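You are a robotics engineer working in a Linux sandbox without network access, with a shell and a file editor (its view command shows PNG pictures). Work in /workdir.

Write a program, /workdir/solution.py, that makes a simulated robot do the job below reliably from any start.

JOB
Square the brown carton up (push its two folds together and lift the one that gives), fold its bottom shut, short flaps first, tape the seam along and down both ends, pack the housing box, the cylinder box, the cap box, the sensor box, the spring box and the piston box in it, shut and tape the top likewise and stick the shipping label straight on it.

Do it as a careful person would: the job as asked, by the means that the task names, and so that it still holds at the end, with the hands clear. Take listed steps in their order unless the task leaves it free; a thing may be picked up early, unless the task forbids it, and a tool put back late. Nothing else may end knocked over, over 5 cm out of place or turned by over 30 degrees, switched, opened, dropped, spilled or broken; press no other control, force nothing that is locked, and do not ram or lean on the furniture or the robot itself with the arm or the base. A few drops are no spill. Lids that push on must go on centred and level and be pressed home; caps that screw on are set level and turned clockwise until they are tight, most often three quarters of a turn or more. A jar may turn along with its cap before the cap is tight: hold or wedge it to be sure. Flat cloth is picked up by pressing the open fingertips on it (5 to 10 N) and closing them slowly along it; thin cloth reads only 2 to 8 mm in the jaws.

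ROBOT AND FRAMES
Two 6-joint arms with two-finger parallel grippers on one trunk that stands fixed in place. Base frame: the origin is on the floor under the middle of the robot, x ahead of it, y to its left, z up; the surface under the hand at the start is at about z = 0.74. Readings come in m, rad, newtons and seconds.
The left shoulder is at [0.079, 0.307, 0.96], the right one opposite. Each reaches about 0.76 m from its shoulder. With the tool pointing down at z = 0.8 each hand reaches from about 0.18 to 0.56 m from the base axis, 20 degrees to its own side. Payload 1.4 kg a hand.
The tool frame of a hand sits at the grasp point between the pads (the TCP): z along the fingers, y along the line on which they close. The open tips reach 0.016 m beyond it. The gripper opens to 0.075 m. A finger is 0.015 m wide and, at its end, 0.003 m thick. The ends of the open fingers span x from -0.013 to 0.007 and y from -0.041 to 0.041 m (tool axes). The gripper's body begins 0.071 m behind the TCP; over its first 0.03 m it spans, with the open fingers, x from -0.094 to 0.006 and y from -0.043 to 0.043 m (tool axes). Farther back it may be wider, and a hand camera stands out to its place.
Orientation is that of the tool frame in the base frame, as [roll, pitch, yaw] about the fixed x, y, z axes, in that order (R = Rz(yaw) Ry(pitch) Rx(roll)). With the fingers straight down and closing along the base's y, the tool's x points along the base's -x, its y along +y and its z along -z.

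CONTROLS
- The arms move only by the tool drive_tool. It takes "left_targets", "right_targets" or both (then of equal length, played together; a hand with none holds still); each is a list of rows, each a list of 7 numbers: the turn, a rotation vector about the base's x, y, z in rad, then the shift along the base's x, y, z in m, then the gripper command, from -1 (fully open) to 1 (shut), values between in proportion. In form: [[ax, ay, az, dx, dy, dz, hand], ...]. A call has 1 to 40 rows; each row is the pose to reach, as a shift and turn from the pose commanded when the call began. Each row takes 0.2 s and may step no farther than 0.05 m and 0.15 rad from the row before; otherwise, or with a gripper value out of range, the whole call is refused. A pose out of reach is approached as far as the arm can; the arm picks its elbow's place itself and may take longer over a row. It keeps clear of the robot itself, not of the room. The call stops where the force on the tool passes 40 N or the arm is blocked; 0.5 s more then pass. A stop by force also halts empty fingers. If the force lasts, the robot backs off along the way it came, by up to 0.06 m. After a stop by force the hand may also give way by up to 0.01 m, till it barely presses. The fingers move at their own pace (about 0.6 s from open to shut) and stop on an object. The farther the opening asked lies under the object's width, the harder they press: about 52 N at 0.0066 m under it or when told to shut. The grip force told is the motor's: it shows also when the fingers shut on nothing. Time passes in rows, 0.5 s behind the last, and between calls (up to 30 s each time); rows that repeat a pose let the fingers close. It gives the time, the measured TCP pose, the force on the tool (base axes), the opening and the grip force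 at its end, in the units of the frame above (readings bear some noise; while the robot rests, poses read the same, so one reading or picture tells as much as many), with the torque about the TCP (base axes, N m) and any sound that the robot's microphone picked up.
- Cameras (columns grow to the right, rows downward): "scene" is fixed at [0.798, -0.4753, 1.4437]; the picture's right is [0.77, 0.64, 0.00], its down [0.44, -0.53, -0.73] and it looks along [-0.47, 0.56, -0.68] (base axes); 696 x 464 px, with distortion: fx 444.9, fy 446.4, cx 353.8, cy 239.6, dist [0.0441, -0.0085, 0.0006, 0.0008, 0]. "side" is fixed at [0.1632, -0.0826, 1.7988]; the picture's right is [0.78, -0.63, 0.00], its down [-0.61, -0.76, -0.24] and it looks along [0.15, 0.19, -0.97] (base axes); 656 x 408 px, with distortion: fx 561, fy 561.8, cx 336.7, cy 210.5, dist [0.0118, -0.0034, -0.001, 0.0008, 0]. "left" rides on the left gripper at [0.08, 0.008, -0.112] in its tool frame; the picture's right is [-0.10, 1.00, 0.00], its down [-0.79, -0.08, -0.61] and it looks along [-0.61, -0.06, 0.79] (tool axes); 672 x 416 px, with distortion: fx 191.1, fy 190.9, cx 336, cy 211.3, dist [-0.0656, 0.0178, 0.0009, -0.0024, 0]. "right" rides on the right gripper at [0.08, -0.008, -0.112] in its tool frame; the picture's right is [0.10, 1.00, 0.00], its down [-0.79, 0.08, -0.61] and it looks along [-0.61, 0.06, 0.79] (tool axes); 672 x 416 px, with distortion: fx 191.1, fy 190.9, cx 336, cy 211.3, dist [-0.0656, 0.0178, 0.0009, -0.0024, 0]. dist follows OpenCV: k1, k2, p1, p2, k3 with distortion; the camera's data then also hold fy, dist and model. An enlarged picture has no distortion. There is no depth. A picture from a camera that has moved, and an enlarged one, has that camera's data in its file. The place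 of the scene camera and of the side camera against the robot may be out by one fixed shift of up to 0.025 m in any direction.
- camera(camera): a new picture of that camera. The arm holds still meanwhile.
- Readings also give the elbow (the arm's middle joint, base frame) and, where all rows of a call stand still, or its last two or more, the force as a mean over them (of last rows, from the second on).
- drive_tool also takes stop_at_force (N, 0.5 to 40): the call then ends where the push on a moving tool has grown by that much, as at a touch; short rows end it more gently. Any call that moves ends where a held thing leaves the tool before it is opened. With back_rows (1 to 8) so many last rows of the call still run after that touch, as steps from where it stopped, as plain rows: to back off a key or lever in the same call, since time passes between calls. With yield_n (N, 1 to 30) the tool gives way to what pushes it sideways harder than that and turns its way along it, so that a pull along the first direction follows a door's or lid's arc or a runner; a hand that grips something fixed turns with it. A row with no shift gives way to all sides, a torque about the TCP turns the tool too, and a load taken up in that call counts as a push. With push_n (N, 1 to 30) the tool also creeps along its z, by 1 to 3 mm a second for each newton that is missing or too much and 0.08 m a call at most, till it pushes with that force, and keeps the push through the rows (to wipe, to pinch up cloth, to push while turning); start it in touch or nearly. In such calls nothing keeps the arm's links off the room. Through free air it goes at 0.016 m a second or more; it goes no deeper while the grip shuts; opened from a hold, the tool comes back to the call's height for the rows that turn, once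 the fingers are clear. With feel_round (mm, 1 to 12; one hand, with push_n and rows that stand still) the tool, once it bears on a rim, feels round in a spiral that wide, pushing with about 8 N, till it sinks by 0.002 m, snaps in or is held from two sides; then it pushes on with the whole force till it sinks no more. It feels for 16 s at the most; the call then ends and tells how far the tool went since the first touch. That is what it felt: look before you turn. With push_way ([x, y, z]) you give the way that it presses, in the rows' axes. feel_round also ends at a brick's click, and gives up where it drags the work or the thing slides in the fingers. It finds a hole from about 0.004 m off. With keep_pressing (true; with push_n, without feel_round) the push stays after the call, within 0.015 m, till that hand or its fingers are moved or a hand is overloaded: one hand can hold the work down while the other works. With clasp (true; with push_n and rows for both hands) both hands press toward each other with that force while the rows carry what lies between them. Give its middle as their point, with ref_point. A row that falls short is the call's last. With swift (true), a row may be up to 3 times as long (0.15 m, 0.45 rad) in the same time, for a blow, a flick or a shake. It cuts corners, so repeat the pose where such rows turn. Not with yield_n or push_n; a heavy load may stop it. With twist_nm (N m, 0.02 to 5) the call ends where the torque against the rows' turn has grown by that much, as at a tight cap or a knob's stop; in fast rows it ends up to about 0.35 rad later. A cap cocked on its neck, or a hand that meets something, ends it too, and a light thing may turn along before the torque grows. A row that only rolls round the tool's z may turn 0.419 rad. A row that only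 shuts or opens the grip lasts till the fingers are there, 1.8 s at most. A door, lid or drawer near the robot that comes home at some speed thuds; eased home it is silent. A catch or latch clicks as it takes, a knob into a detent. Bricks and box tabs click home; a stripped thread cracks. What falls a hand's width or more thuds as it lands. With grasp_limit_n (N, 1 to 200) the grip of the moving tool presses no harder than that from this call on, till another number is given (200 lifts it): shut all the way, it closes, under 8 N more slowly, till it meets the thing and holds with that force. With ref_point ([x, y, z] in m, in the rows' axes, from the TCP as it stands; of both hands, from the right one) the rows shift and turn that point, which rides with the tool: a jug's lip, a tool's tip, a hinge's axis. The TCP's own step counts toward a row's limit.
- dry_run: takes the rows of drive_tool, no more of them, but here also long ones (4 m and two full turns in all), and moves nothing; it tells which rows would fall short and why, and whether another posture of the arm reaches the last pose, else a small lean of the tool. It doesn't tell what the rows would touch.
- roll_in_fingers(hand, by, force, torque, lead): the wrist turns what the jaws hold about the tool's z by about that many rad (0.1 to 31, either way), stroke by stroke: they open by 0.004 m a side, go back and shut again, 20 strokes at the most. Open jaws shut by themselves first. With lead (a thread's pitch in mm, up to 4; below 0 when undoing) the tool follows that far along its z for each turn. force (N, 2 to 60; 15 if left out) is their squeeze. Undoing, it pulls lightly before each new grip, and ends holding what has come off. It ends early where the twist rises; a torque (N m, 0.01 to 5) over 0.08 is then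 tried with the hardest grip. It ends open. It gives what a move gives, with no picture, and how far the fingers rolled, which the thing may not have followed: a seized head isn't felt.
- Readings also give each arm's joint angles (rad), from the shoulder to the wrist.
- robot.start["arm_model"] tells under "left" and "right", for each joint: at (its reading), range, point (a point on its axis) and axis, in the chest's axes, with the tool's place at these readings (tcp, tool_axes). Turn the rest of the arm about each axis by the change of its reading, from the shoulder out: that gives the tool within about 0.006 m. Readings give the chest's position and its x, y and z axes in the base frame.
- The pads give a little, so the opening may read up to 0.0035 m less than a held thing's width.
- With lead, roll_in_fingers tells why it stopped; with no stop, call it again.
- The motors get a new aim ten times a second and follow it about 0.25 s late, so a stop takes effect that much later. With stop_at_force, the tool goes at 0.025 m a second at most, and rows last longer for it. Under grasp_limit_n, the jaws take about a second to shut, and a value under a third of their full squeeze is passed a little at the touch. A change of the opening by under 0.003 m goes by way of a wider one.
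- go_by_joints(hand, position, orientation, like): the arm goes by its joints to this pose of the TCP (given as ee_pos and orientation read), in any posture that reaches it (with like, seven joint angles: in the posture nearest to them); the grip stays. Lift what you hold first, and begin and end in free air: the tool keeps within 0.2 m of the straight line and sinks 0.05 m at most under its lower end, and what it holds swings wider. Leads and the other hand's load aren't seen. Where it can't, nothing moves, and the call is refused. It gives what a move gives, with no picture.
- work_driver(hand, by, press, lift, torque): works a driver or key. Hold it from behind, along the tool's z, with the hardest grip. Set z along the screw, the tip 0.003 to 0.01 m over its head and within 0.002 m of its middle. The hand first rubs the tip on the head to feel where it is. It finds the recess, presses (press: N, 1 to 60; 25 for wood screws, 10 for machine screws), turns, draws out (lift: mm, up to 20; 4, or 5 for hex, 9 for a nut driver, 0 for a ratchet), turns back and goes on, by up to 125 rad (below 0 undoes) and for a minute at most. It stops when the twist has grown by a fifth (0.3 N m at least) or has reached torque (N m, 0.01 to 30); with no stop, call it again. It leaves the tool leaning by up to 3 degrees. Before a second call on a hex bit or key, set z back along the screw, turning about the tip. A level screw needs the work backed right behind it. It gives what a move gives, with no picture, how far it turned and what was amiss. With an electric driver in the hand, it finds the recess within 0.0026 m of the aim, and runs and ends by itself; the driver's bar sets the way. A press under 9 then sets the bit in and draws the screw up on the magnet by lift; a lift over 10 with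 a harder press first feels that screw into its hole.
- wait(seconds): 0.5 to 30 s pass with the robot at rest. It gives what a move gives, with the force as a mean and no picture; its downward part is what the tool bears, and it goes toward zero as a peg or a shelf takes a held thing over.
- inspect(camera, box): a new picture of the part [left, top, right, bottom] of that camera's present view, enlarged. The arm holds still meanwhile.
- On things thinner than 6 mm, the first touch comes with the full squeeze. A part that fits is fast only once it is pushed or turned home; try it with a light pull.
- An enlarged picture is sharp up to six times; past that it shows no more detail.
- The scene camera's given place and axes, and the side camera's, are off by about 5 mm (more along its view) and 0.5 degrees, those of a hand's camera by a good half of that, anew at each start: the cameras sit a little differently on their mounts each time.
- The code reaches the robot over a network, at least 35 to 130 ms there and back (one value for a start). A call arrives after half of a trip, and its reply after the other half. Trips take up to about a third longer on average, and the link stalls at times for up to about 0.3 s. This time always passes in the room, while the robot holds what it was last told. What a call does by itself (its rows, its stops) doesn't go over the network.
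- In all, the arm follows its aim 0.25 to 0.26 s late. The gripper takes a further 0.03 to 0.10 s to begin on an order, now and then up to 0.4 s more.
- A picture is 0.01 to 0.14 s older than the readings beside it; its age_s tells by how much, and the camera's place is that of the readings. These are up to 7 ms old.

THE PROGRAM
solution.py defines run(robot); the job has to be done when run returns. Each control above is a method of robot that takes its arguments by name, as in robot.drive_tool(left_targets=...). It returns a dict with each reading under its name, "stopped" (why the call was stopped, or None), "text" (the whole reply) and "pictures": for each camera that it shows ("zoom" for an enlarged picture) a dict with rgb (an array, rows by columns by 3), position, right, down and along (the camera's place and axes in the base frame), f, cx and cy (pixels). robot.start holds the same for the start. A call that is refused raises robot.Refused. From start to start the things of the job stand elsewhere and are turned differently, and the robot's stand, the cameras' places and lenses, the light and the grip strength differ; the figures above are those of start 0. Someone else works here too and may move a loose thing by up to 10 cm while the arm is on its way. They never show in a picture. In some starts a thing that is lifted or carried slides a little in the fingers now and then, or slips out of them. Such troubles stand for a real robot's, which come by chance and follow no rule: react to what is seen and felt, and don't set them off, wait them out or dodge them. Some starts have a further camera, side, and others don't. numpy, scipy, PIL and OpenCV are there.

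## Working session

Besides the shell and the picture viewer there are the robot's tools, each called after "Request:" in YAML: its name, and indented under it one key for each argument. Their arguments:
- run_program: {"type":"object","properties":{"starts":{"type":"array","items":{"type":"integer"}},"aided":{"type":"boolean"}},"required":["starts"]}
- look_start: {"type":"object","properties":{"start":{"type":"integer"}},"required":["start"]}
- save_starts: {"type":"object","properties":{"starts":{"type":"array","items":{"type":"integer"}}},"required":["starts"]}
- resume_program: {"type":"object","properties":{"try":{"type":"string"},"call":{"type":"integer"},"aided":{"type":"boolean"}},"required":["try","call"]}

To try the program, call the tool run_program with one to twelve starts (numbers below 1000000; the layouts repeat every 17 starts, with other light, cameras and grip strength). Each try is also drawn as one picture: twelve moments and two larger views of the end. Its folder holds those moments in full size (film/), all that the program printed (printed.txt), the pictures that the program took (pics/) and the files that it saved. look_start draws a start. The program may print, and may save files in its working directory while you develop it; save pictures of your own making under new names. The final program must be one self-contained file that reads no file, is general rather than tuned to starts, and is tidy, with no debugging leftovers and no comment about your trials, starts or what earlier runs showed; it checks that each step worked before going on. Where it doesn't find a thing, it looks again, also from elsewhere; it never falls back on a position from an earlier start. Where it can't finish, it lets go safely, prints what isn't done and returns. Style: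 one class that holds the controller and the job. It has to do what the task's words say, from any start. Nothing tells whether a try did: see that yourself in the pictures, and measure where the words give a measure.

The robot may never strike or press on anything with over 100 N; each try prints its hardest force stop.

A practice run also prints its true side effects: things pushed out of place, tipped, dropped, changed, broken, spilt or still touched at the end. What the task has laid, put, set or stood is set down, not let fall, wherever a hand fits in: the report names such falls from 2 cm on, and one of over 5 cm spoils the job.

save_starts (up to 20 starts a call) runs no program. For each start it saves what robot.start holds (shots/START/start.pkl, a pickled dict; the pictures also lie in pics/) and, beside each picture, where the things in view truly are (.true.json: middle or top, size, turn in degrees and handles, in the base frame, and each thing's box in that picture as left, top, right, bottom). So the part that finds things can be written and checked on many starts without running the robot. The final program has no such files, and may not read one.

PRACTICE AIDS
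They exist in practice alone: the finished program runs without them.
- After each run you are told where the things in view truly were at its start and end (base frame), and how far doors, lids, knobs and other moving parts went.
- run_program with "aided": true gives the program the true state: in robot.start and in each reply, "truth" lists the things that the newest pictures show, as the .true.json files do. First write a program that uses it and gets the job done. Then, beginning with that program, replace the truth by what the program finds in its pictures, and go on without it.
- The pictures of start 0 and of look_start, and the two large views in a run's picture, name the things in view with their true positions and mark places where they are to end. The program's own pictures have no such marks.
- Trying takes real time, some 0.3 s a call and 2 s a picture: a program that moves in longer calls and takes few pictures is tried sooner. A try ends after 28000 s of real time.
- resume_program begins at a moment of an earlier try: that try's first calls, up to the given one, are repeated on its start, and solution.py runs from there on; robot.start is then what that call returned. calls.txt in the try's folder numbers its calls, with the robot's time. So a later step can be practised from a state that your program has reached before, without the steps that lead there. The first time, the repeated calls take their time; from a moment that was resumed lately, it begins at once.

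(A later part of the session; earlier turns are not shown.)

```bash
cd /workdir; cat src/d_aims.py src/f_core.py
```

```text
# ---------------------------------------------------------------- what the hands aim for

# What a hand carries: its name, balls, weight and centre of gravity in the tool frame, and the squeeze it may get.
FULL_SQUEEZE, BOX_SQUEEZE = 200, 28
Load = namedtuple("Load", "name balls weight centre squeeze", defaults=(FULL_SQUEEZE,))
NO_LOAD = Load("", np.zeros((0, 4)), 0, ZERO)

# A true pose of the tool, its opening, the force that it exerts at a point of its own frame, and a torque.
Aim = namedtuple("Aim", "pos rot opening force at torque load", defaults=(0, ZERO, TIP, ZERO, NO_LOAD))

# Aims that the hands reach together, at `pace` metres a row, and keep for `hold` rows. `grips` is the width of what
# they must then have between their fingers, and `short` how far above the aims they may stay at most.
# An `exact` step is corrected by the readings.
Step = namedtuple("Step", "left right pace hold grips short exact", defaults=(None, None, 0.03, 0, None, None, False))

# A function that gives steps in the frame of a site, and its arguments' least, best and greatest values.
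Recipe = namedtuple("Recipe", "steps choices")
Plan = namedtuple("Plan", "margin site steps costs")

# An arm as balls: the hand with its load and the links where they truly are, the hand and the links where they are
# told to go, and the room that the joints have left, in radians.
Body = namedtuple("Body", "hand links told_hand told_links room")


def hull(points):
    return cv2.approxPolyDP(cv2.convexHull(np.float32(points)[:, :2].copy()), 0.002, True)[:, 0]


def rim_balls(carton):
    """Balls round the foot of the carton's outline, in the frame of its site."""
    corners = np.vstack([part.shape.starts @ part.rot.T + part.pos for part in carton._replace(site=ZERO).parts()])
    points = np.vstack(np.linspace(hull(corners), np.roll(hull(corners), 1, 0), 12))
    return np.array([(*point, TABLE + z, 0.005) for point in points for z in (0.003, 0.033)])


def shadow(balls, height):
    """An upright solid round those of the balls that reach below this height."""
    rings = [ball[:3] + ball[3] * heading(angle) for ball in balls if ball[2] - ball[3] < height
             for angle in range(0, 360, 45)]
    return Part(prism(hull(rings), 0, height), ZERO, np.eye(3), "")


def touching(point, rot, opening=0, force=ZERO, at=TIP, torque=ZERO, load=NO_LOAD):
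    """The aim that brings the tool's point `at` to the given point."""
    return Aim(point - rot @ at, rot, opening, force, at, torque, load)


def shifted(aim, by, **changes):
    """The aim moved aside, exerting no force."""
    return aim._replace(**{"pos": aim.pos + by, "force": ZERO, "torque": ZERO, **changes})


def blend(start, end, share):
    pos, force, at, torque = (getattr(start, name) * (1 - share) + getattr(end, name) * share
                              for name in ("pos", "force", "at", "torque"))
    rot = from_rotvec(share * to_rotvec(end.rot @ start.rot.T)) @ start.rot
    return Aim(pos, rot, end.opening, force, at, torque, end.load)


def loaded(hand, aim, joints):
    """The joint angles to ask for in place of these, so that the soft joints bear the aim's load and force."""
    joints = np.clip(joints, *JOINT_RANGE.T)
    if not (aim.force.any() or aim.load.weight):
        return joints
    arm, weight = chain(hand, joints), aim.load.weight * Z
    moments = (aim.torque + cross(arm.rot @ aim.at, aim.force) + cross(arm.rot @ aim.load.centre, weight)
               + cross((arm.tcp - arm.points).T, aim.force + weight).T)
    return joints + (arm.axes * moments).sum(1) / JOINT_STIFFNESS


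def aims_of(step):
    return {hand: aim for hand, aim in zip(HANDS, step) if aim}


def at_site(site, steps, height=0.0):
    """Steps given in the frame of a site on the table (x, y, yaw), in the base frame."""
    origin, rot = vec(*site[:2], height), turn(Z, site[2])
    return [step._replace(**{hand: aim._replace(pos=origin + rot @ aim.pos, rot=rot @ aim.rot,
                                                force=rot @ aim.force, torque=rot @ aim.torque)
                             for hand, aim in aims_of(step).items()}) for step in steps]


def seen_from(site, other):
    """One site in the frame of another."""
    return vec(*(turn(Z, -site[2])[:2, :2] @ np.subtract(other, site)[:2]), wrap(other[2] - site[2]))


def alike(site, other):
    return np.abs(seen_from(site, other) / (0.012, 0.012, 8)).max() < 1


def planes(parts):
    """The parts' faces in the base frame: normals, offsets, and where each part's sides and its two ends begin."""
    normals = [part.shape.normals @ part.rot.T for part in parts]
    return (np.vstack(normals), np.concatenate([part.shape.offsets + n @ part.pos for part, n in zip(parts, normals)]),
            np.cumsum([0] + [count for n in normals for count in (len(n) - 2, 2)])[:-1])


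def gap(balls, solids):
    """A lower bound of the distance between balls and the solids with these planes."""
    normals, offsets, starts = solids
    beyond = np.maximum.reduceat(balls[:, :3] @ normals.T - offsets, starts, axis=1)
    most, least = np.maximum(beyond[:, ::2], beyond[:, 1::2]), np.minimum(beyond[:, ::2], beyond[:, 1::2])
    return (np.where(least > 0, np.hypot(most, least), most) - balls[:, 3:]).min()


BEAM = Part(block(-0.13, 0.13, -0.46, 0.46, 0.86, 0.9), np.zeros(3), np.eye(3), "")
POLE = Part(disc(0, 0, 0.01, 0, 2), np.zeros(3), np.eye(3), "")
STAND = planes([BEAM, POLE, BEAM._replace(shape=block(-0.13, 0.146, -0.46, 0.46, 0.6, 0.85))])
TABLE_TOP = Part(block(-1, 2, -2, 2, 0, TABLE - 0.02), np.zeros(3), np.eye(3), "")
EASE = 0.012
PARKED = vec(-0.25, -0.1, 1.9, 1.34, 1.57, -0.25)
OVER_MIDDLE = [(0.9, 0.45, 1.3, 1.3, 1.57, 0.9), (1.0, 0.5, 1.4, 1.3, 2.2, 0.3), (0.8, 0.5, 1.3, 1.2, 1.7, -1.5),
               (-0.2, -0.4, 2.7, 0.0, 0.8, -0.7), (0.5, 0.2, 2.3, -0.2, 0.9, 1.0), (-0.1, 0.4, 2.0, 1.2, 1.1, 0.8)]
OVER_SIDE = [(-0.2, 0.0, 1.75, 1.35, 1.57, 0.1), (-0.2, -0.1, 1.9, 1.3, 1.7, 1.7), (0.2, -0.2, 2.5, 0.5, 2.3, -1.0)]

# How far the readings may be out. An arm: its joints' zeros, its camera's mount and its own mount.
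ARM_DOUBT = np.repeat([0.015, 0.05, 0.0012, 0.005, 0.006, 0.007], 3)
CAMERA_DOUBT = np.repeat([0.02, 0.01], 3)
VIEW_DOUBT = np.repeat([0.0008, 0.003], 3)
PLACE_DOUBT = vec(0.03, 0.03, 10)


class Packer:
    """Controls the robot and does the job."""

    def __init__(self, robot):
        self.robot = robot
        self.readings = robot.start
        self.cameras = {name: picture for name, picture in robot.start["pictures"].items() if name != "zoom"}
        self.errors = {name: np.zeros(18 if name in HANDS else 6) for name in self.cameras}
        self.casts = {}
        self.places = {}
        self.carton = self.pinch = self.gun_place = self.fetched = None
        self.raised = 0.0
        self.lost_at = ZERO
        self.outcomes = ()
        self.done = set()
        self.retries = 0
        self.room = self.table = np.full(FLOOR.shape[:2], 1, np.float32)
        self.sent = {hand: self.read_pose(hand) for hand in HANDS}
        self.aims = {hand: Aim(*self.sent[hand], WIDE) for hand in HANDS}
        self.unsure = set()
        self.drag = {hand: np.zeros(6) for hand in HANDS}

    # ------------------------------------------------------------ readings

    def call(self, control, **arguments):
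        reply = getattr(self.robot, control)(**arguments)
        if "left_ee_pos" in reply:
            self.readings = reply
        return reply

    def read_pose(self, hand):
        return (vec(*self.readings[hand + "_ee_pos"]),
                Rotation.from_euler("xyz", self.readings[hand + "_orientation"]).as_matrix())

    def opening(self, hand):
        return self.readings[hand + "_opening"]

    def true_pose(self, hand, read=None, errors=None):
        """Where the tool truly is when its pose reads so."""
        errors = self.errors[hand] if errors is None else errors
        arm = chain(hand, joints_for(hand, *(read or self.read_pose(hand)))[0] + errors[:6])
        tilt, pivot = from_rotvec(errors[15:18]), vec(0.4, 0, TABLE)
        return pivot + errors[12:15] + tilt @ (arm.tcp - pivot), tilt @ arm.rot

    def joints(self, hand, aim):
        """The joint angles, as they would read, that put the tool truly at the aim, and their room."""
        errors = self.errors[hand]
        tilt, pivot = from_rotvec(-errors[15:18]), vec(0.4, 0, TABLE)
        joints, room = joints_for(hand, pivot + tilt @ (aim.pos - errors[12:15] - pivot), tilt @ aim.rot, LEAST_BEND)
        joints -= errors[:6]
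        return joints, min(joint_room(joints), room + 0.1)

    def aim_at(self, hand, joints):
        return Aim(*self.true_pose(hand, chain(hand, vec(*joints))[:2]), self.aims[hand].opening,
                   load=self.aims[hand].load)

    # ------------------------------------------------------------ moving

    def command(self, hand, aim, drag):
        joints = loaded(hand, aim, self.joints(hand, aim)[0]) + drag
        return chain(hand, np.clip(joints, JOINT_RANGE[:, 0] + 0.02, JOINT_RANGE[:, 1] - 0.02))[:2]

    def move(self, *steps):
        """Takes the hands through the steps, in as few calls as may be."""
        paths = {hand: [self.aims[hand]] for step in steps for hand in aims_of(step)}
        for index, step in enumerate(steps):
            ends = {hand: (path[-1], getattr(step, hand) or path[-1]) for hand, path in paths.items()}
            count = max(self.rows_between(hand, *ends[hand], step.pace) for hand in paths)
            for hand, (start, end) in ends.items():
                paths[hand] += [blend(start, end, row / count) for row in range(1, count + 1)] + [end] * step.hold
            if step.grips or step.short or step.exact or index == len(steps) - 1:
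                for first in range(1, len(paths[hand]), 40):
                    self.drive({hand: path[first:first + 40] for hand, path in paths.items()})
                if step.exact:
                    self.settle(step)
                paths = {hand: [self.aims[hand]] for hand in paths}
                self.check(step)

    def miss(self, hand, aim):
        """From where the aim's point of the tool is to where it should be."""
        pos, rot = self.true_pose(hand)
        return aim.pos - pos + (aim.rot - rot) @ aim.at

    def check(self, step):
        for hand, aim in aims_of(step).items():
            if step.grips and not max(step.grips - 0.006, 0.0004) < self.opening(hand) < step.grips + 0.009:
                raise RuntimeError(f"the {hand} hand does not hold what it should")
            miss = self.miss(hand, aim)
            if step.short and (miss[2] < -step.short or np.linalg.norm(miss[:2]) > 0.026):
                raise RuntimeError(f"the {hand} hand does not get down to where it should")

    def settle(self, step):
        """Nudges the hands till they are at their aims, but for the way in which they press."""
        for _ in range(3):
            nudged = {}
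            for hand, aim in aims_of(step).items():
                miss = self.miss(hand, aim)
                miss -= unit(aim.force) * (miss @ unit(aim.force))
                if np.linalg.norm(miss) > 0.05:
                    raise RuntimeError(f"something holds the {hand} hand back")
                if np.linalg.norm(miss) > 0.0016:
                    nudge = np.clip(0.8 * miss, -0.012, 0.012)
                    nudged[hand] = [aim._replace(pos=self.aims[hand].pos + share * nudge) for share in (0.4, 0.8, 1)]
            if not nudged:
                return
            self.drive(nudged)

    def rows_between(self, hand, start, end, pace):
        (pos0, rot0), (pos1, rot1) = (self.command(hand, aim, 0) for aim in (start, end))
        return int(max(np.linalg.norm(pos1 - pos0) / pace, np.linalg.norm(to_rotvec(rot1 @ rot0.T)) / 0.12)) + 1

    def rows_for(self, hand, path):
        """The rows that take a hand along a path, leading each joint by what its friction holds it back."""
        (sent_pos, sent_rot), before, rows = self.sent[hand], self.joints(hand, self.aims[hand])[0], [np.zeros(7)]
        for aim in path:
            joints, last = self.joints(hand, aim)[0], from_rotvec(rows[-1][:3])
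            self.drag[hand], before = np.clip(self.drag[hand] + 2 * (joints - before), -JOINT_DRAG, JOINT_DRAG), joints
            pos, rot = self.command(hand, aim, self.drag[hand])
            turned = from_rotvec(at_most(to_rotvec(rot @ sent_rot.T @ last.T), 0.145)) @ last
            moved = rows[-1][3:6] + at_most(pos - sent_pos - rows[-1][3:6], 0.049)
            rows.append(np.r_[to_rotvec(turned), moved, 1 - 2 * aim.opening / WIDE])
        return np.array(rows)

    def drive(self, paths):
        """Sends the hands along paths of equal length, going on past rows that fall only a little short."""
        rows = {hand: self.rows_for(hand, path) for hand, path in paths.items()}
        reply = self.call("drive_tool", **{hand + "_targets": rows[hand][1:].tolist() for hand in paths},
                          grasp_limit_n=min(aim.load.squeeze for path in paths.values() for aim in path))
        if reply["stopped"]:
            for hand in HANDS:
                self.sent[hand] = self.read_pose(hand)
                self.aims[hand] = Aim(*self.true_pose(hand), self.aims[hand].opening, load=self.aims[hand].load)
            self.unsure = set(HANDS)
            raise RuntimeError(reply["stopped"])
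        shorts = {hand: (int(row), float(metres), float(radians)) for hand, row, metres, radians in re.findall(
            r"(left|right) hand out of reach.*?row (\d+).*?short by (\S+) m and (\S+) rad", reply["text"])}
        done = min([row for row, _, _ in shorts.values()] + [len(path) for path in paths.values()])
        for hand, path in paths.items():
            (before, row), (_, metres, radians) = rows[hand][done - 1:done + 1], shorts.get(hand, ZERO)
            self.sent[hand] = (self.sent[hand][0] + row[3:6] + at_most((before - row)[3:6], metres),
                               from_rotvec(row[:3] + at_most((before - row)[:3], radians)) @ self.sent[hand][1])
            self.aims[hand] = path[done - 1]
        self.unsure |= set(shorts)
        for hand, (_, metres, radians) in shorts.items():
            if metres > 0.03 or radians > 0.14:
                self.aims[hand] = self.aim_at(hand, joints_for(hand, *self.sent[hand])[0])
                raise RuntimeError(f"the {hand} hand cannot reach where it should")
        if any(path[done:] for path in paths.values()):
            self.drive({hand: path[done:] for hand, path in paths.items()})

    def body(self, hand, aim):
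        joints, room = self.joints(hand, aim)
        told = loaded(hand, aim, joints)
        balls, arm = hand_balls(round(aim.opening, 3)), chain(hand, told)
        told_links = link_balls(arm)
        links = link_balls(chain(hand, joints)) if aim.force.any() else told_links
        return Body(np.vstack([placed(np.vstack([balls, aim.load.balls]), aim.pos, aim.rot), links[-2:]]), links[:-2],
                    np.vstack([placed(balls, arm.tcp, arm.rot), told_links[-2:]]), told_links[:-2],
                    min(room - 0.1, joint_room(told), 2 * (JOINT_GIVE - np.abs(told - joints).max()),
                        6 * (TOOL_GIVE - np.linalg.norm(arm.tcp - aim.pos))))

    def clearance(self, own, other, solids):
        """The room to spare between one arm's body and itself, the other's, the stand, walls and solids."""
        real, hand, links = np.vstack(own[:2]), own.told_hand, own.told_links
        least = min(gap(np.vstack([hand, links[-3:]]), STAND) - 0.028, gap(own.hand, STAND) - 0.012,
                    apart(hand[:-2], links[:6]) - 0.022, gap(real, solids),
                    (on_floor(self.room, real) - 1.55 * real[:, 3]).min())
        if other is not None:
            least = min(least, apart(real, np.vstack(other[:2])) - 0.01,
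                        *(apart(one.hand, two.links[5:10]) - 0.045 for one, two in ((own, other), (other, own))),
                        apart(hand, other.told_hand) - 0.013, apart(hand[:-2], other.told_links) - 0.05,
                        apart(links, np.vstack([other.told_hand[:-2], other.told_links])) - 0.05)
        return least

    def obstacles(self, without=()):
        """The parts of all things that stand on the table."""
        parts = [TABLE_TOP] + (self.carton.parts() if self.carton and "carton" not in without else [])
        for name, place in self.places.items():
            if name not in without and name != "carton":
                parts += THINGS[name].model(*place)
        return parts

    def travel(self, hand, goal):
        """Takes a hand through free air to an aim, round whatever is in the way."""
        solids, other = planes(self.obstacles()), self.body(OTHER[hand], self.aims[OTHER[hand]])
        first, last = (np.clip(self.joints(hand, aim)[0], *JOINT_RANGE.T) for aim in (self.aims[hand], goal))

        def on_the_way(joints):
            return self.aim_at(hand, joints)._replace(opening=goal.opening)

        def spare(joints):
            off_axis = np.linalg.norm((chain(hand, joints).points[-1] - SHOULDER[hand])[:2])
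            return min(self.clearance(self.body(hand, on_the_way(joints)), other, solids), off_axis - 0.11)

        def between(stops):
            return np.vstack([np.linspace(a, b, int(np.abs((b - a) * JOINT_LEVER).sum() / 0.04) + 2)[1:]
                              for a, b in zip(stops, stops[1:])])

        ends = [(joints, min(spare(joints), 0.02) - 0.003) for joints in (first, last)]
        chance = np.random.default_rng(self.retries)
        detours = [[np.clip(first + share * (last - first) + chance.normal(0, size, 6) / np.sqrt(JOINT_LEVER),
                            JOINT_RANGE[:, 0] + 0.05, JOINT_RANGE[:, 1] - 0.05) for share in shares]
                   for size in np.linspace(0.05, 0.4, 250) for shares in ((0.5,), (0.1, 0.9))]
        best = (-np.inf, None)
        for stops in [[]] + detours:
            path, worst = between([first, *stops, last]), 0
            for joints in chance.permutation(path):
                wanted = min(0.02, *(end + 0.1 * np.abs((joints - at) * JOINT_LEVER).sum() for at, end in ends))
                worst = min(worst, spare(joints) - wanted)
                if worst < best[0]:
                    break
            else:
                best = (worst, path)
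            if best[0] >= 0:
                break
        if best[0] < -0.022:
            raise RuntimeError(f"there is no free way for the {hand} hand")
        self.move(*(Step(**{hand: aim}, pace=0.04) for aim in [*map(on_the_way, best[1][:-1]), goal]))

    def park(self, *hands):
        for hand in hands:
            if np.abs(self.joints(hand, self.aims[hand])[0] - PARKED).max() > 0.02:
                self.travel(hand, self.aim_at(hand, PARKED))
            if hand in self.unsure:
                self.unsure.remove(hand)
                self.call("go_by_joints", hand=hand, position=self.sent[hand][0].tolist(),
                          orientation=Rotation.from_matrix(self.sent[hand][1]).as_euler("xyz").tolist(),
                          like=list(self.readings[hand + "_joint angles"]))

    # ------------------------------------------------------------ planning

    def busy(self, hand):
        """Whether a hand presses on something or carries it."""
        return bool(self.aims[hand].force.any() or self.aims[hand].load.name)

    def margins(self, steps, solids):
        """For each aim of the steps, the room to spare in the joints and round the arm, in metres."""
        margins, bodies = [], {hand: self.body(hand, self.aims[hand]) for hand in HANDS if self.busy(hand)}
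        for step in steps:
            bodies.update({hand: self.body(hand, aim) for hand, aim in aims_of(step).items()})
            for hand in aims_of(step):
                margins += [0.1 * bodies[hand].room, self.clearance(bodies[hand], bodies.get(OTHER[hand]), solids)]
        return margins

    def footing(self, rim, solids, site):
        """The room to spare round a carton's rim at a site, and between its foot and the table's edge."""
        balls = placed(rim, vec(*site[:2], 0), turn(Z, site[2]))
        return [gap(balls, solids), on_floor(self.room, balls).min() - 0.02,
                on_floor(self.table, 0.75 * balls[:, :2] + 0.25 * site[:2]).min()]

    def plan(self, recipes, site, without=("carton",), roaming=None, reserved=()):
        """Chooses the recipes' arguments, and a site for a `roaming` carton, so that most room is left.

        After repeated trouble the choices vary a little.
        """
        solids = planes(self.obstacles(without))
        footing = partial(self.footing, roaming and rim_balls(roaming), planes([*self.obstacles(without), *reserved]))
        sites = [(0.15, site[0], 0.65), (-0.4, site[1], 0.4), (-160, site[2], 30)] if roaming else []
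        low, best, high = np.reshape(sum((list(recipe.choices) for recipe in recipes), sites), (-1, 3)).T
        chance = np.random.default_rng(self.retries)
        liked = 1 + np.clip(chance.normal((best - low) / (high - low), 0.1 * (self.retries > 1)), 0.02, 0.98)

        @lru_cache(None)
        def judge(index, place, choice):
            steps = recipes[index].steps(*choice)
            return steps, self.margins(at_site(place, steps), solids)

        def outcome(shares):
            values = iter(low + (shares - 1) * (high - low))
            place = vec(*islice(values, 3)) if roaming else site
            judged = [judge(index, tuple(place), tuple(islice(values, len(recipe.choices))))
                      for index, recipe in enumerate(recipes)]
            margins = sum((margins for _, margins in judged), [])
            if roaming:
                margins += footing(place) * 4 + [footing(on_way)[0] + EASE
                                                 for on_way in np.linspace(roaming.site, place, 6)[1:-1]]
            lack = np.maximum(1 - np.array(margins) / EASE, 0)
            return Plan(min(margins), place, [steps for steps, _ in judged],
                        np.r_[lack * (1 + np.minimum(lack, 3)), 0.7 * (shares - liked)])

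        def cost(shares):
            return np.linalg.norm(outcome(shares).costs)

        if len(liked) == 0 or cost(liked) == 0:
            return outcome(liked)
        starts, spread = [liked], np.where(np.arange(len(liked)) < len(sites), 1, 6)
        for _ in range(6000 if roaming else 12):
            shares = np.clip(liked + chance.normal(0.1, 0.15, len(liked)), 1.02, 1.98)
            shares[:len(sites)] = chance.uniform(1, 2, len(sites))
            if len(starts) < 120 and (not roaming or min(footing(low + (shares - 1) * (high - low))) > 0):
                starts.append(shares)
        starts.sort(key=cost)
        found = starts[0]
        for index in range(7 if roaming else 2):
            nearby = np.clip(found + chance.normal(0, 0.02, (30, len(liked))) * spread, 1.02, 1.98)
            start = starts[index] if index < min(len(starts), 4) else min(nearby, key=cost)
            found = min(found, optimize.least_squares(lambda x: outcome(x).costs, start, bounds=(1, 2), diff_step=0.002,
                                                      x_scale=0.03 * spread, ftol=0.003, max_nfev=18).x, key=cost)
            if cost(found) < 1 + 0.25 * index:
                break
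        return outcome(found)

    # ------------------------------------------------------------ looking

    def camera_pose(self, view, errors):
        pos, rot = view["given"]
        if view["camera"] not in HANDS:
            return pos + errors[:3], from_rotvec(errors[3:]) @ rot
        (read_pos, read_rot), (true_pos, true_rot) = view["read"], self.true_pose(view["camera"], view["read"], errors)
        return (true_pos + true_rot @ (read_rot.T @ (pos - read_pos) + errors[6:9]),
                true_rot @ from_rotvec(errors[9:12]) @ read_rot.T @ rot)

    def optics(self, camera, picture):
        view = {"camera": camera, "read": camera in HANDS and self.read_pose(camera), "maps": {},
                "given": (vec(*picture["position"]), frame(vec(*picture["along"]), x=vec(*picture["right"]))),
                "focal": vec(picture["f"], picture.get("fy", picture["f"])),
                "middle": vec(picture["cx"], picture["cy"]), "dist": vec(*picture.get("dist", np.zeros(5)))}
        view["pose"] = self.camera_pose(view, self.errors[camera])
        return view

    def develop(self, camera, picture):
        """A picture with its optics, its colours freed of the cast, and a mask of the robot's arms."""
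        view = self.optics(camera, picture)
        view["rgb"] = cv2.GaussianBlur(np.asarray(picture["rgb"], np.float32), (0, 0), 0.7)
        logs = np.log(view["rgb"] + 4)
        tone = np.dstack([logs[..., 0] - logs[..., 1], logs[..., 2] - logs[..., 1], logs.mean(2)])
        if camera not in self.casts:
            self.casts[camera] = colour_cast(view, tone)
        view["tone"] = tone - self.casts[camera]
        height, width = tone.shape[:2]
        grid = np.stack(np.meshgrid(np.arange(2, width, 4), np.arange(2, height, 4)), -1)
        ways, hidden = rays(view, grid), False
        for hand in HANDS:
            balls = np.vstack(self.body(hand, Aim(*self.true_pose(hand), self.opening(hand)))[:2])
            offsets, radii = balls[:, :3] - view["pose"][0], balls[:, 3] + (0.003 if hand == camera else 0.01)
            tangents = (offsets ** 2).sum(1) - radii ** 2
            hidden |= (ways @ offsets[tangents > 0.003].T > np.sqrt(tangents[tangents > 0.003])).any(1)
        if view["pose"][0][0] < 0.2:
            hidden |= first_hits(view["pose"][0], ways, [BEAM])[1] == 0
        view["free"] = cv2.resize(1 - hidden.reshape(grid.shape[:2]).astype(np.float32), (width, height))
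        return view

    def look(self, camera):
        return self.develop(camera, self.call("camera", camera=camera)["pictures"][camera])

    def watch(self, point, radius):
        """Enlarged views of a place from the fixed cameras."""
        views = []
        for camera in sorted(set(self.cameras) - set(HANDS)):
            optics = self.optics(camera, self.cameras[camera])
            half = radius * optics["focal"] / np.linalg.norm(point - optics["pose"][0])
            size = np.shape(self.cameras[camera]["rgb"])[1::-1]
            box = np.clip(project(optics, point) + [-half, half], 0, size).astype(int)
            if (box[1] - box[0] > 0.8 * half).all():
                reply = self.call("inspect", camera=camera, box=box.ravel().tolist())
                views.append(self.develop(camera, reply["pictures"]["zoom"]))
        return views

    def find(self, name, views, region, least=0.45):
        """Seeks a thing within a region of FLOOR: its place, or None, and how well the views bear it out."""
        thing, others = THINGS[name], self.obstacles([name, "board"])
        best, merit = None, 0
        for middle in patches(mosaic(views, thing.colour, thing.height) * region, thing.width, region, thing.patches):
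            near = best_views(views, vec(*middle, TABLE + thing.height), 0.02 + 0.7 * thing.width, 5)
            for view in near[:3]:
                rough = search([view], thing.model, middle, 0.015 + thing.width / 3, thing.yaws, others[1:],
                               0.004 + thing.width / 30)
                for _, *guess in rough[rough[:, 0] > max(merit, 0.15)][:2]:
                    place, _, share = fit([view], lambda x: thing.model(*x), guess, PLACE_DOUBT,
                                          (0.012, 0.007, 0.004), others[1:])
                    if share > least and gap(np.array([[*place[:2], TABLE + 0.02, 0.015]]), planes(others)) > 0:
                        support = share * np.mean([search([each], thing.model, place[:2], 0.008, place[2:], others[1:],
                                                          0.004)[0, 0] for each in near])
                        best, merit = (place, support) if support > merit else (best, merit)
        for view in views:
            view["maps"].clear()
        return best, merit
```

```bash
cd /workdir; cat src/g_survey.py src/i_job.py; ls runs | tail -40
```

```text
    # ------------------------------------------------------------ survey

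    def survey(self):
        """Finds the things, and from many views of them the errors of the arms and cameras."""
        for camera, picture in self.cameras.items():
            self.develop(camera, picture)
        self.carton, self.places = None, {}
        views = self.look_round(OVER_MIDDLE + OVER_SIDE)
        for hand in HANDS:
            self.find_mount(hand, [view for view in views if view["camera"] == hand])
        for middle in patches(mosaic(views, "card", 0.01), 0.24, self.haunt("carton"), 1):
            found = (self.find("carton", [view], np.linalg.norm(FLOOR - middle, axis=2) < 0.3, 0.72)[0]
                     for view in best_views(views, vec(*middle, TABLE), 0.22, 8))
            self.places.update(islice((("carton", place) for place in found if place is not None), 1))
        if not self.places:
            raise RuntimeError("the flat carton was not found")
        self.calibrate(views)
        for swing in (None, -0.7, -1.2, 0.3):
            if swing and len(self.places) < len(SOUGHT):
                self.map_table(views)
                views += self.look_round([(swing, 0.1, 1.6, 1.3, 1.57, 0)])
            for name in SOUGHT:
                if name not in self.places and (place := self.find(name, views, self.haunt(name))[0]) is not None:
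                    self.places[name] = place
        if len(self.places) < len(SOUGHT):
            raise RuntimeError("not found: " + ", ".join(name for name in SOUGHT if name not in self.places))
        self.calibrate(views)
        for view in views:
            if view["camera"] == "side" and view["share"] < 0.5:
                self.cameras.pop("side", None)
        self.map_table(views)
        self.gun_place = self.handy_place(self.places["gun"])
        self.done.add("survey")

    def look_round(self, postures):
        """Views from the fixed cameras, and from the idle hands in those of the postures that have room."""
        views, idle = [], [hand for hand in HANDS if not self.busy(hand)]
        self.park(*idle[:-1])
        for hand in reversed(idle):
            for posture in postures:
                aim = self.aim_at(hand, posture)._replace(opening=WIDE)
                own, other = self.body(hand, aim), self.body(OTHER[hand], self.aims[OTHER[hand]])
                if self.clearance(own, other, STAND) > -0.01 and gap(own.hand, planes(self.obstacles())) > 0.015:
                    self.travel(hand, aim)
                    views.append(self.look(hand))
            self.park(hand)
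        return views + [self.look(camera) for camera in self.cameras if camera not in HANDS]

    def find_mount(self, hand, views):
        """Sets the place of a hand's camera by the last 60 pixels of each open finger, dark in all its views."""
        view, errors = views[0], self.errors[hand]
        grey = np.median([each["rgb"].mean(2) for each in views], 0)
        pos, rot = self.true_pose(hand, view["read"])
        tips = pos + np.array([FINGERTIP, FINGERTIP * (1, -1, 1)]) @ rot.T
        seen = []
        for pixel in project(view, tips):
            patch = cv2.resize(cv2.getRectSubPix(grey, (41, 41), pixel.tolist()), None, fx=8, fy=8)
            blobs = cv2.connectedComponents(np.uint8(patch < np.percentile(patch, (2, 60)).mean()))[1]
            topmost = np.argwhere(blobs == blobs.flat[patch.argmin()])[:60 * 8 ** 2]
            seen.append(pixel + (topmost.mean(0)[::-1] + 0.5) / 8 - 20.5)

        def residuals(shift):
            pose = self.camera_pose(view, np.r_[errors[:6], shift, errors[9:]])
            return np.r_[(project(view, tips, pose) - seen).ravel() / 0.3, shift / 0.004]

        errors[6:9] = least_squares(residuals, np.zeros(3), np.full(3, 1e-4))

    def calibrate(self, views):
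        """Takes in one view after another, refining the cameras' errors and the things' places together."""
        doubts = {**{name: ARM_DOUBT if name in HANDS else CAMERA_DOUBT for name in self.errors},
                  **{name: PLACE_DOUBT for name in self.places}, "view": VIEW_DOUBT}
        ends = np.cumsum([len(doubt) for doubt in doubts.values()])
        slots = {name: slice(end - len(doubts[name]), end) for name, end in zip(doubts, ends)}
        state = np.concatenate([*self.errors.values(), *self.places.values(), np.zeros(6)])
        prior = np.diag(np.concatenate(list(doubts.values())) ** 2)
        covariance = prior.copy()
        reaches = (0.015, 0.008, 0.004) if len(self.places) > 1 else (0.05, 0.04, 0.025, 0.012, 0.006)

        def model(x):
            return [part for name in self.places for part in THINGS[name].model(*x[slots[name]])]

        def pose_of(x):
            pos, rot = self.camera_pose(view, x[slots[view["camera"]]])
            return pos + x[-6:-3], from_rotvec(x[-3:]) @ rot

        for view in views:
            state[-6:], covariance[-6:], covariance[:, -6:] = 0, prior[-6:], prior[:, -6:]
            if view["camera"] not in HANDS:
                view["pose"], parts = view["given"], model(state)
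                seen = search([view], lambda *by: [part._replace(pos=part.pos + by) for part in parts], ZERO[:2],
                              0.054, [0])[0]
                state[slots[view["camera"]]] = np.r_[-seen[1:], ZERO]
            x, narrowed, view["share"] = fit([view], model, state, covariance, reaches, pose_of=pose_of)
            view["maps"].clear()
            if view["share"] > 0.5:
                state, covariance = x, (narrowed + narrowed.T) / 2
        self.places = {name: state[slots[name]] for name in self.places}
        self.carton = flat_carton(*self.places["carton"])
        self.errors = {name: state[slots[name]] for name in self.errors}
        for view in views:
            view["pose"] = self.camera_pose(view, self.errors[view["camera"]])

    def haunt(self, name, anywhere=False):
        """The region of FLOOR in which to seek a thing; boxes are on the board, unless they may be `anywhere`."""
        left, right = (np.linalg.norm(FLOOR - SHOULDER[hand][:2], axis=2) for hand in HANDS)
        region = left < 0.62 if name in BOXES and anywhere else np.minimum(left, right) < 0.7
        if "board" in self.places and not anywhere:
            region &= footprint(board_parts(*self.places["board"])) == (name in BOXES)
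        return region & ~footprint(self.obstacles([name, "board"])[1:])

    def map_table(self, views):
        """Maps how far each spot is from the rim of the table, and from walls and tall things."""
        def square(size):
            return np.ones((size, size), np.uint8)

        bare = cv2.medianBlur((mosaic(views, "table", 0) > 0.5).astype(np.uint8), 5)
        top = cv2.morphologyEx(bare | footprint(self.obstacles()[1:], 0.01), cv2.MORPH_CLOSE, square(13))
        top = cv2.morphologyEx(top, cv2.MORPH_OPEN, square(5))
        ray = FLOOR / (np.linalg.norm(FLOOR, axis=2, keepdims=True) + 1e-9)
        nearer = sum(on_floor(top, FLOOR * share) for share in np.linspace(0, 1, 40)) > 0
        farther = sum(on_floor(top, FLOOR + ray * step) for step in np.linspace(0, 0.8, 40)) > 0
        round_robot = (FLOOR[..., 0] < 0.3) & (np.abs(FLOOR[..., 1]) < np.where(top.any(0), 0.47, 0.43))
        room = top | farther & ~nearer | round_robot
        room = cv2.dilate(cv2.morphologyEx(room, cv2.MORPH_CLOSE, square(5)), square(3))
        self.table, self.room = depth_within(top), depth_within(room)
    # ------------------------------------------------------------ the job

    def undone(self):
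        """The stages that are still to do, by how the carton was last seen: words and action."""
        done, carton = self.done, self.carton or Carton(ZERO)
        turned, long_flaps_bent = carton.lower > 0, max(carton.upper[1::2]) > 12
        return [(words, action) for words, action, finished in (
            ("find the things", self.survey, "survey" in done),
            ("square the carton up", self.square_up, carton.corner > 70 or not carton.lying),
            ("stand it on end", self.stand_up, turned or not carton.lying),
            ("fold the short bottom flaps", self.tuck_bottom, turned or long_flaps_bent or min(carton.upper[::2]) > 80),
            ("shut and tape the bottom", partial(self.seal, "bottom"), "bottom" in done),
            ("lay the carton down", self.lay_down, turned),
            ("turn it upright", self.turn_upright, turned and not carton.lying),
            *((f"pack the {name} box", partial(self.pack, name), name in done) for name in BOXES),
            ("fold the short top flaps", self.tuck_top, turned and (long_flaps_bent or min(carton.upper[::2]) > 50)),
            ("shut and tape the top", partial(self.seal, "top"), "top" in done),
            ("lay the label on", self.lay_label, "laid" in done),
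            ("press the label down", self.press_label, "pressed" in done)) if not finished]

    def let_go(self):
        """Takes the force off both hands and draws them back; they keep only what they carry."""
        eased, back = {}, {}
        for hand, aim in self.aims.items():
            here = Aim(*self.true_pose(hand), aim.opening, load=aim.load)
            if aim.load.name and (self.opening(hand) > 0.012 or aim.load.name == "label"):
                eased[hand], back[hand] = here, shifted(here, np.clip(1.0 - here.pos[2], 0.02, 0.12) * Z)
            else:
                self.lost_at = here.pos if aim.load.name else self.lost_at
                opening = min(self.opening(hand) + 0.008, WIDE) if aim.opening == 0 else aim.opening
                eased[hand] = here._replace(opening=opening, load=NO_LOAD)
                back[hand] = shifted(eased[hand], 0.015 * Z - 0.05 * here.rot[:, 2])
            if min(self.margins([Step(**{hand: back[hand]})], STAND)) < -0.012:
                back[hand] = eased[hand]
        self.move(Step(**eased, pace=0.01, hold=3), Step(**back, pace=0.01))

    def recover(self):
        """After trouble: frees the hands, puts the gun back and looks at the carton anew."""
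        self.let_go()
        if self.aims["right"].load.name == "gun":
            self.put_gun_back()
        self.park(*HANDS)
        if "survey" in self.done:
            self.see()

    def attempt(self, action):
        """Tells whether an action went through without trouble."""
        try:
            action()
        except (RuntimeError, self.robot.Refused) as trouble:
            print("Trouble:", trouble)
            self.retries += 1
            return False
        return True

    def work(self):
        tries, sound = Counter(), True
        while sound and (stages := self.undone()) and tries[stages[0][0]] < TRIES:
            words, action = stages[0]
            self.retries = tries[words]
            tries[words] += 1
            sound = any(self.attempt(each) for each in (action, self.recover, self.recover, self.recover))
        if not sound:
            self.attempt(self.let_go)
        self.attempt(partial(self.park, *HANDS))
        if self.undone():
            print("Not done:", ", ".join(words for words, _ in self.undone()))


def run(robot):
    Packer(robot).work()
097_start132
097_start143
098_start123
099_start128
100_start122
100_start133
100_start134
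100_start135
100_start140
100_start145
100_start148
100_start149
101_start121
101_start124
101_start125
101_start129
101_start136
101_start137
101_start150
101_start157
102_start170
102_start171
102_start173
102_start174
102_start175
102_start176
102_start177
102_start178
102_start179
102_start181
103_start187
103_start188
103_start190
103_start191
103_start192
103_start193
103_start194
103_start195
103_start196
103_start198
```

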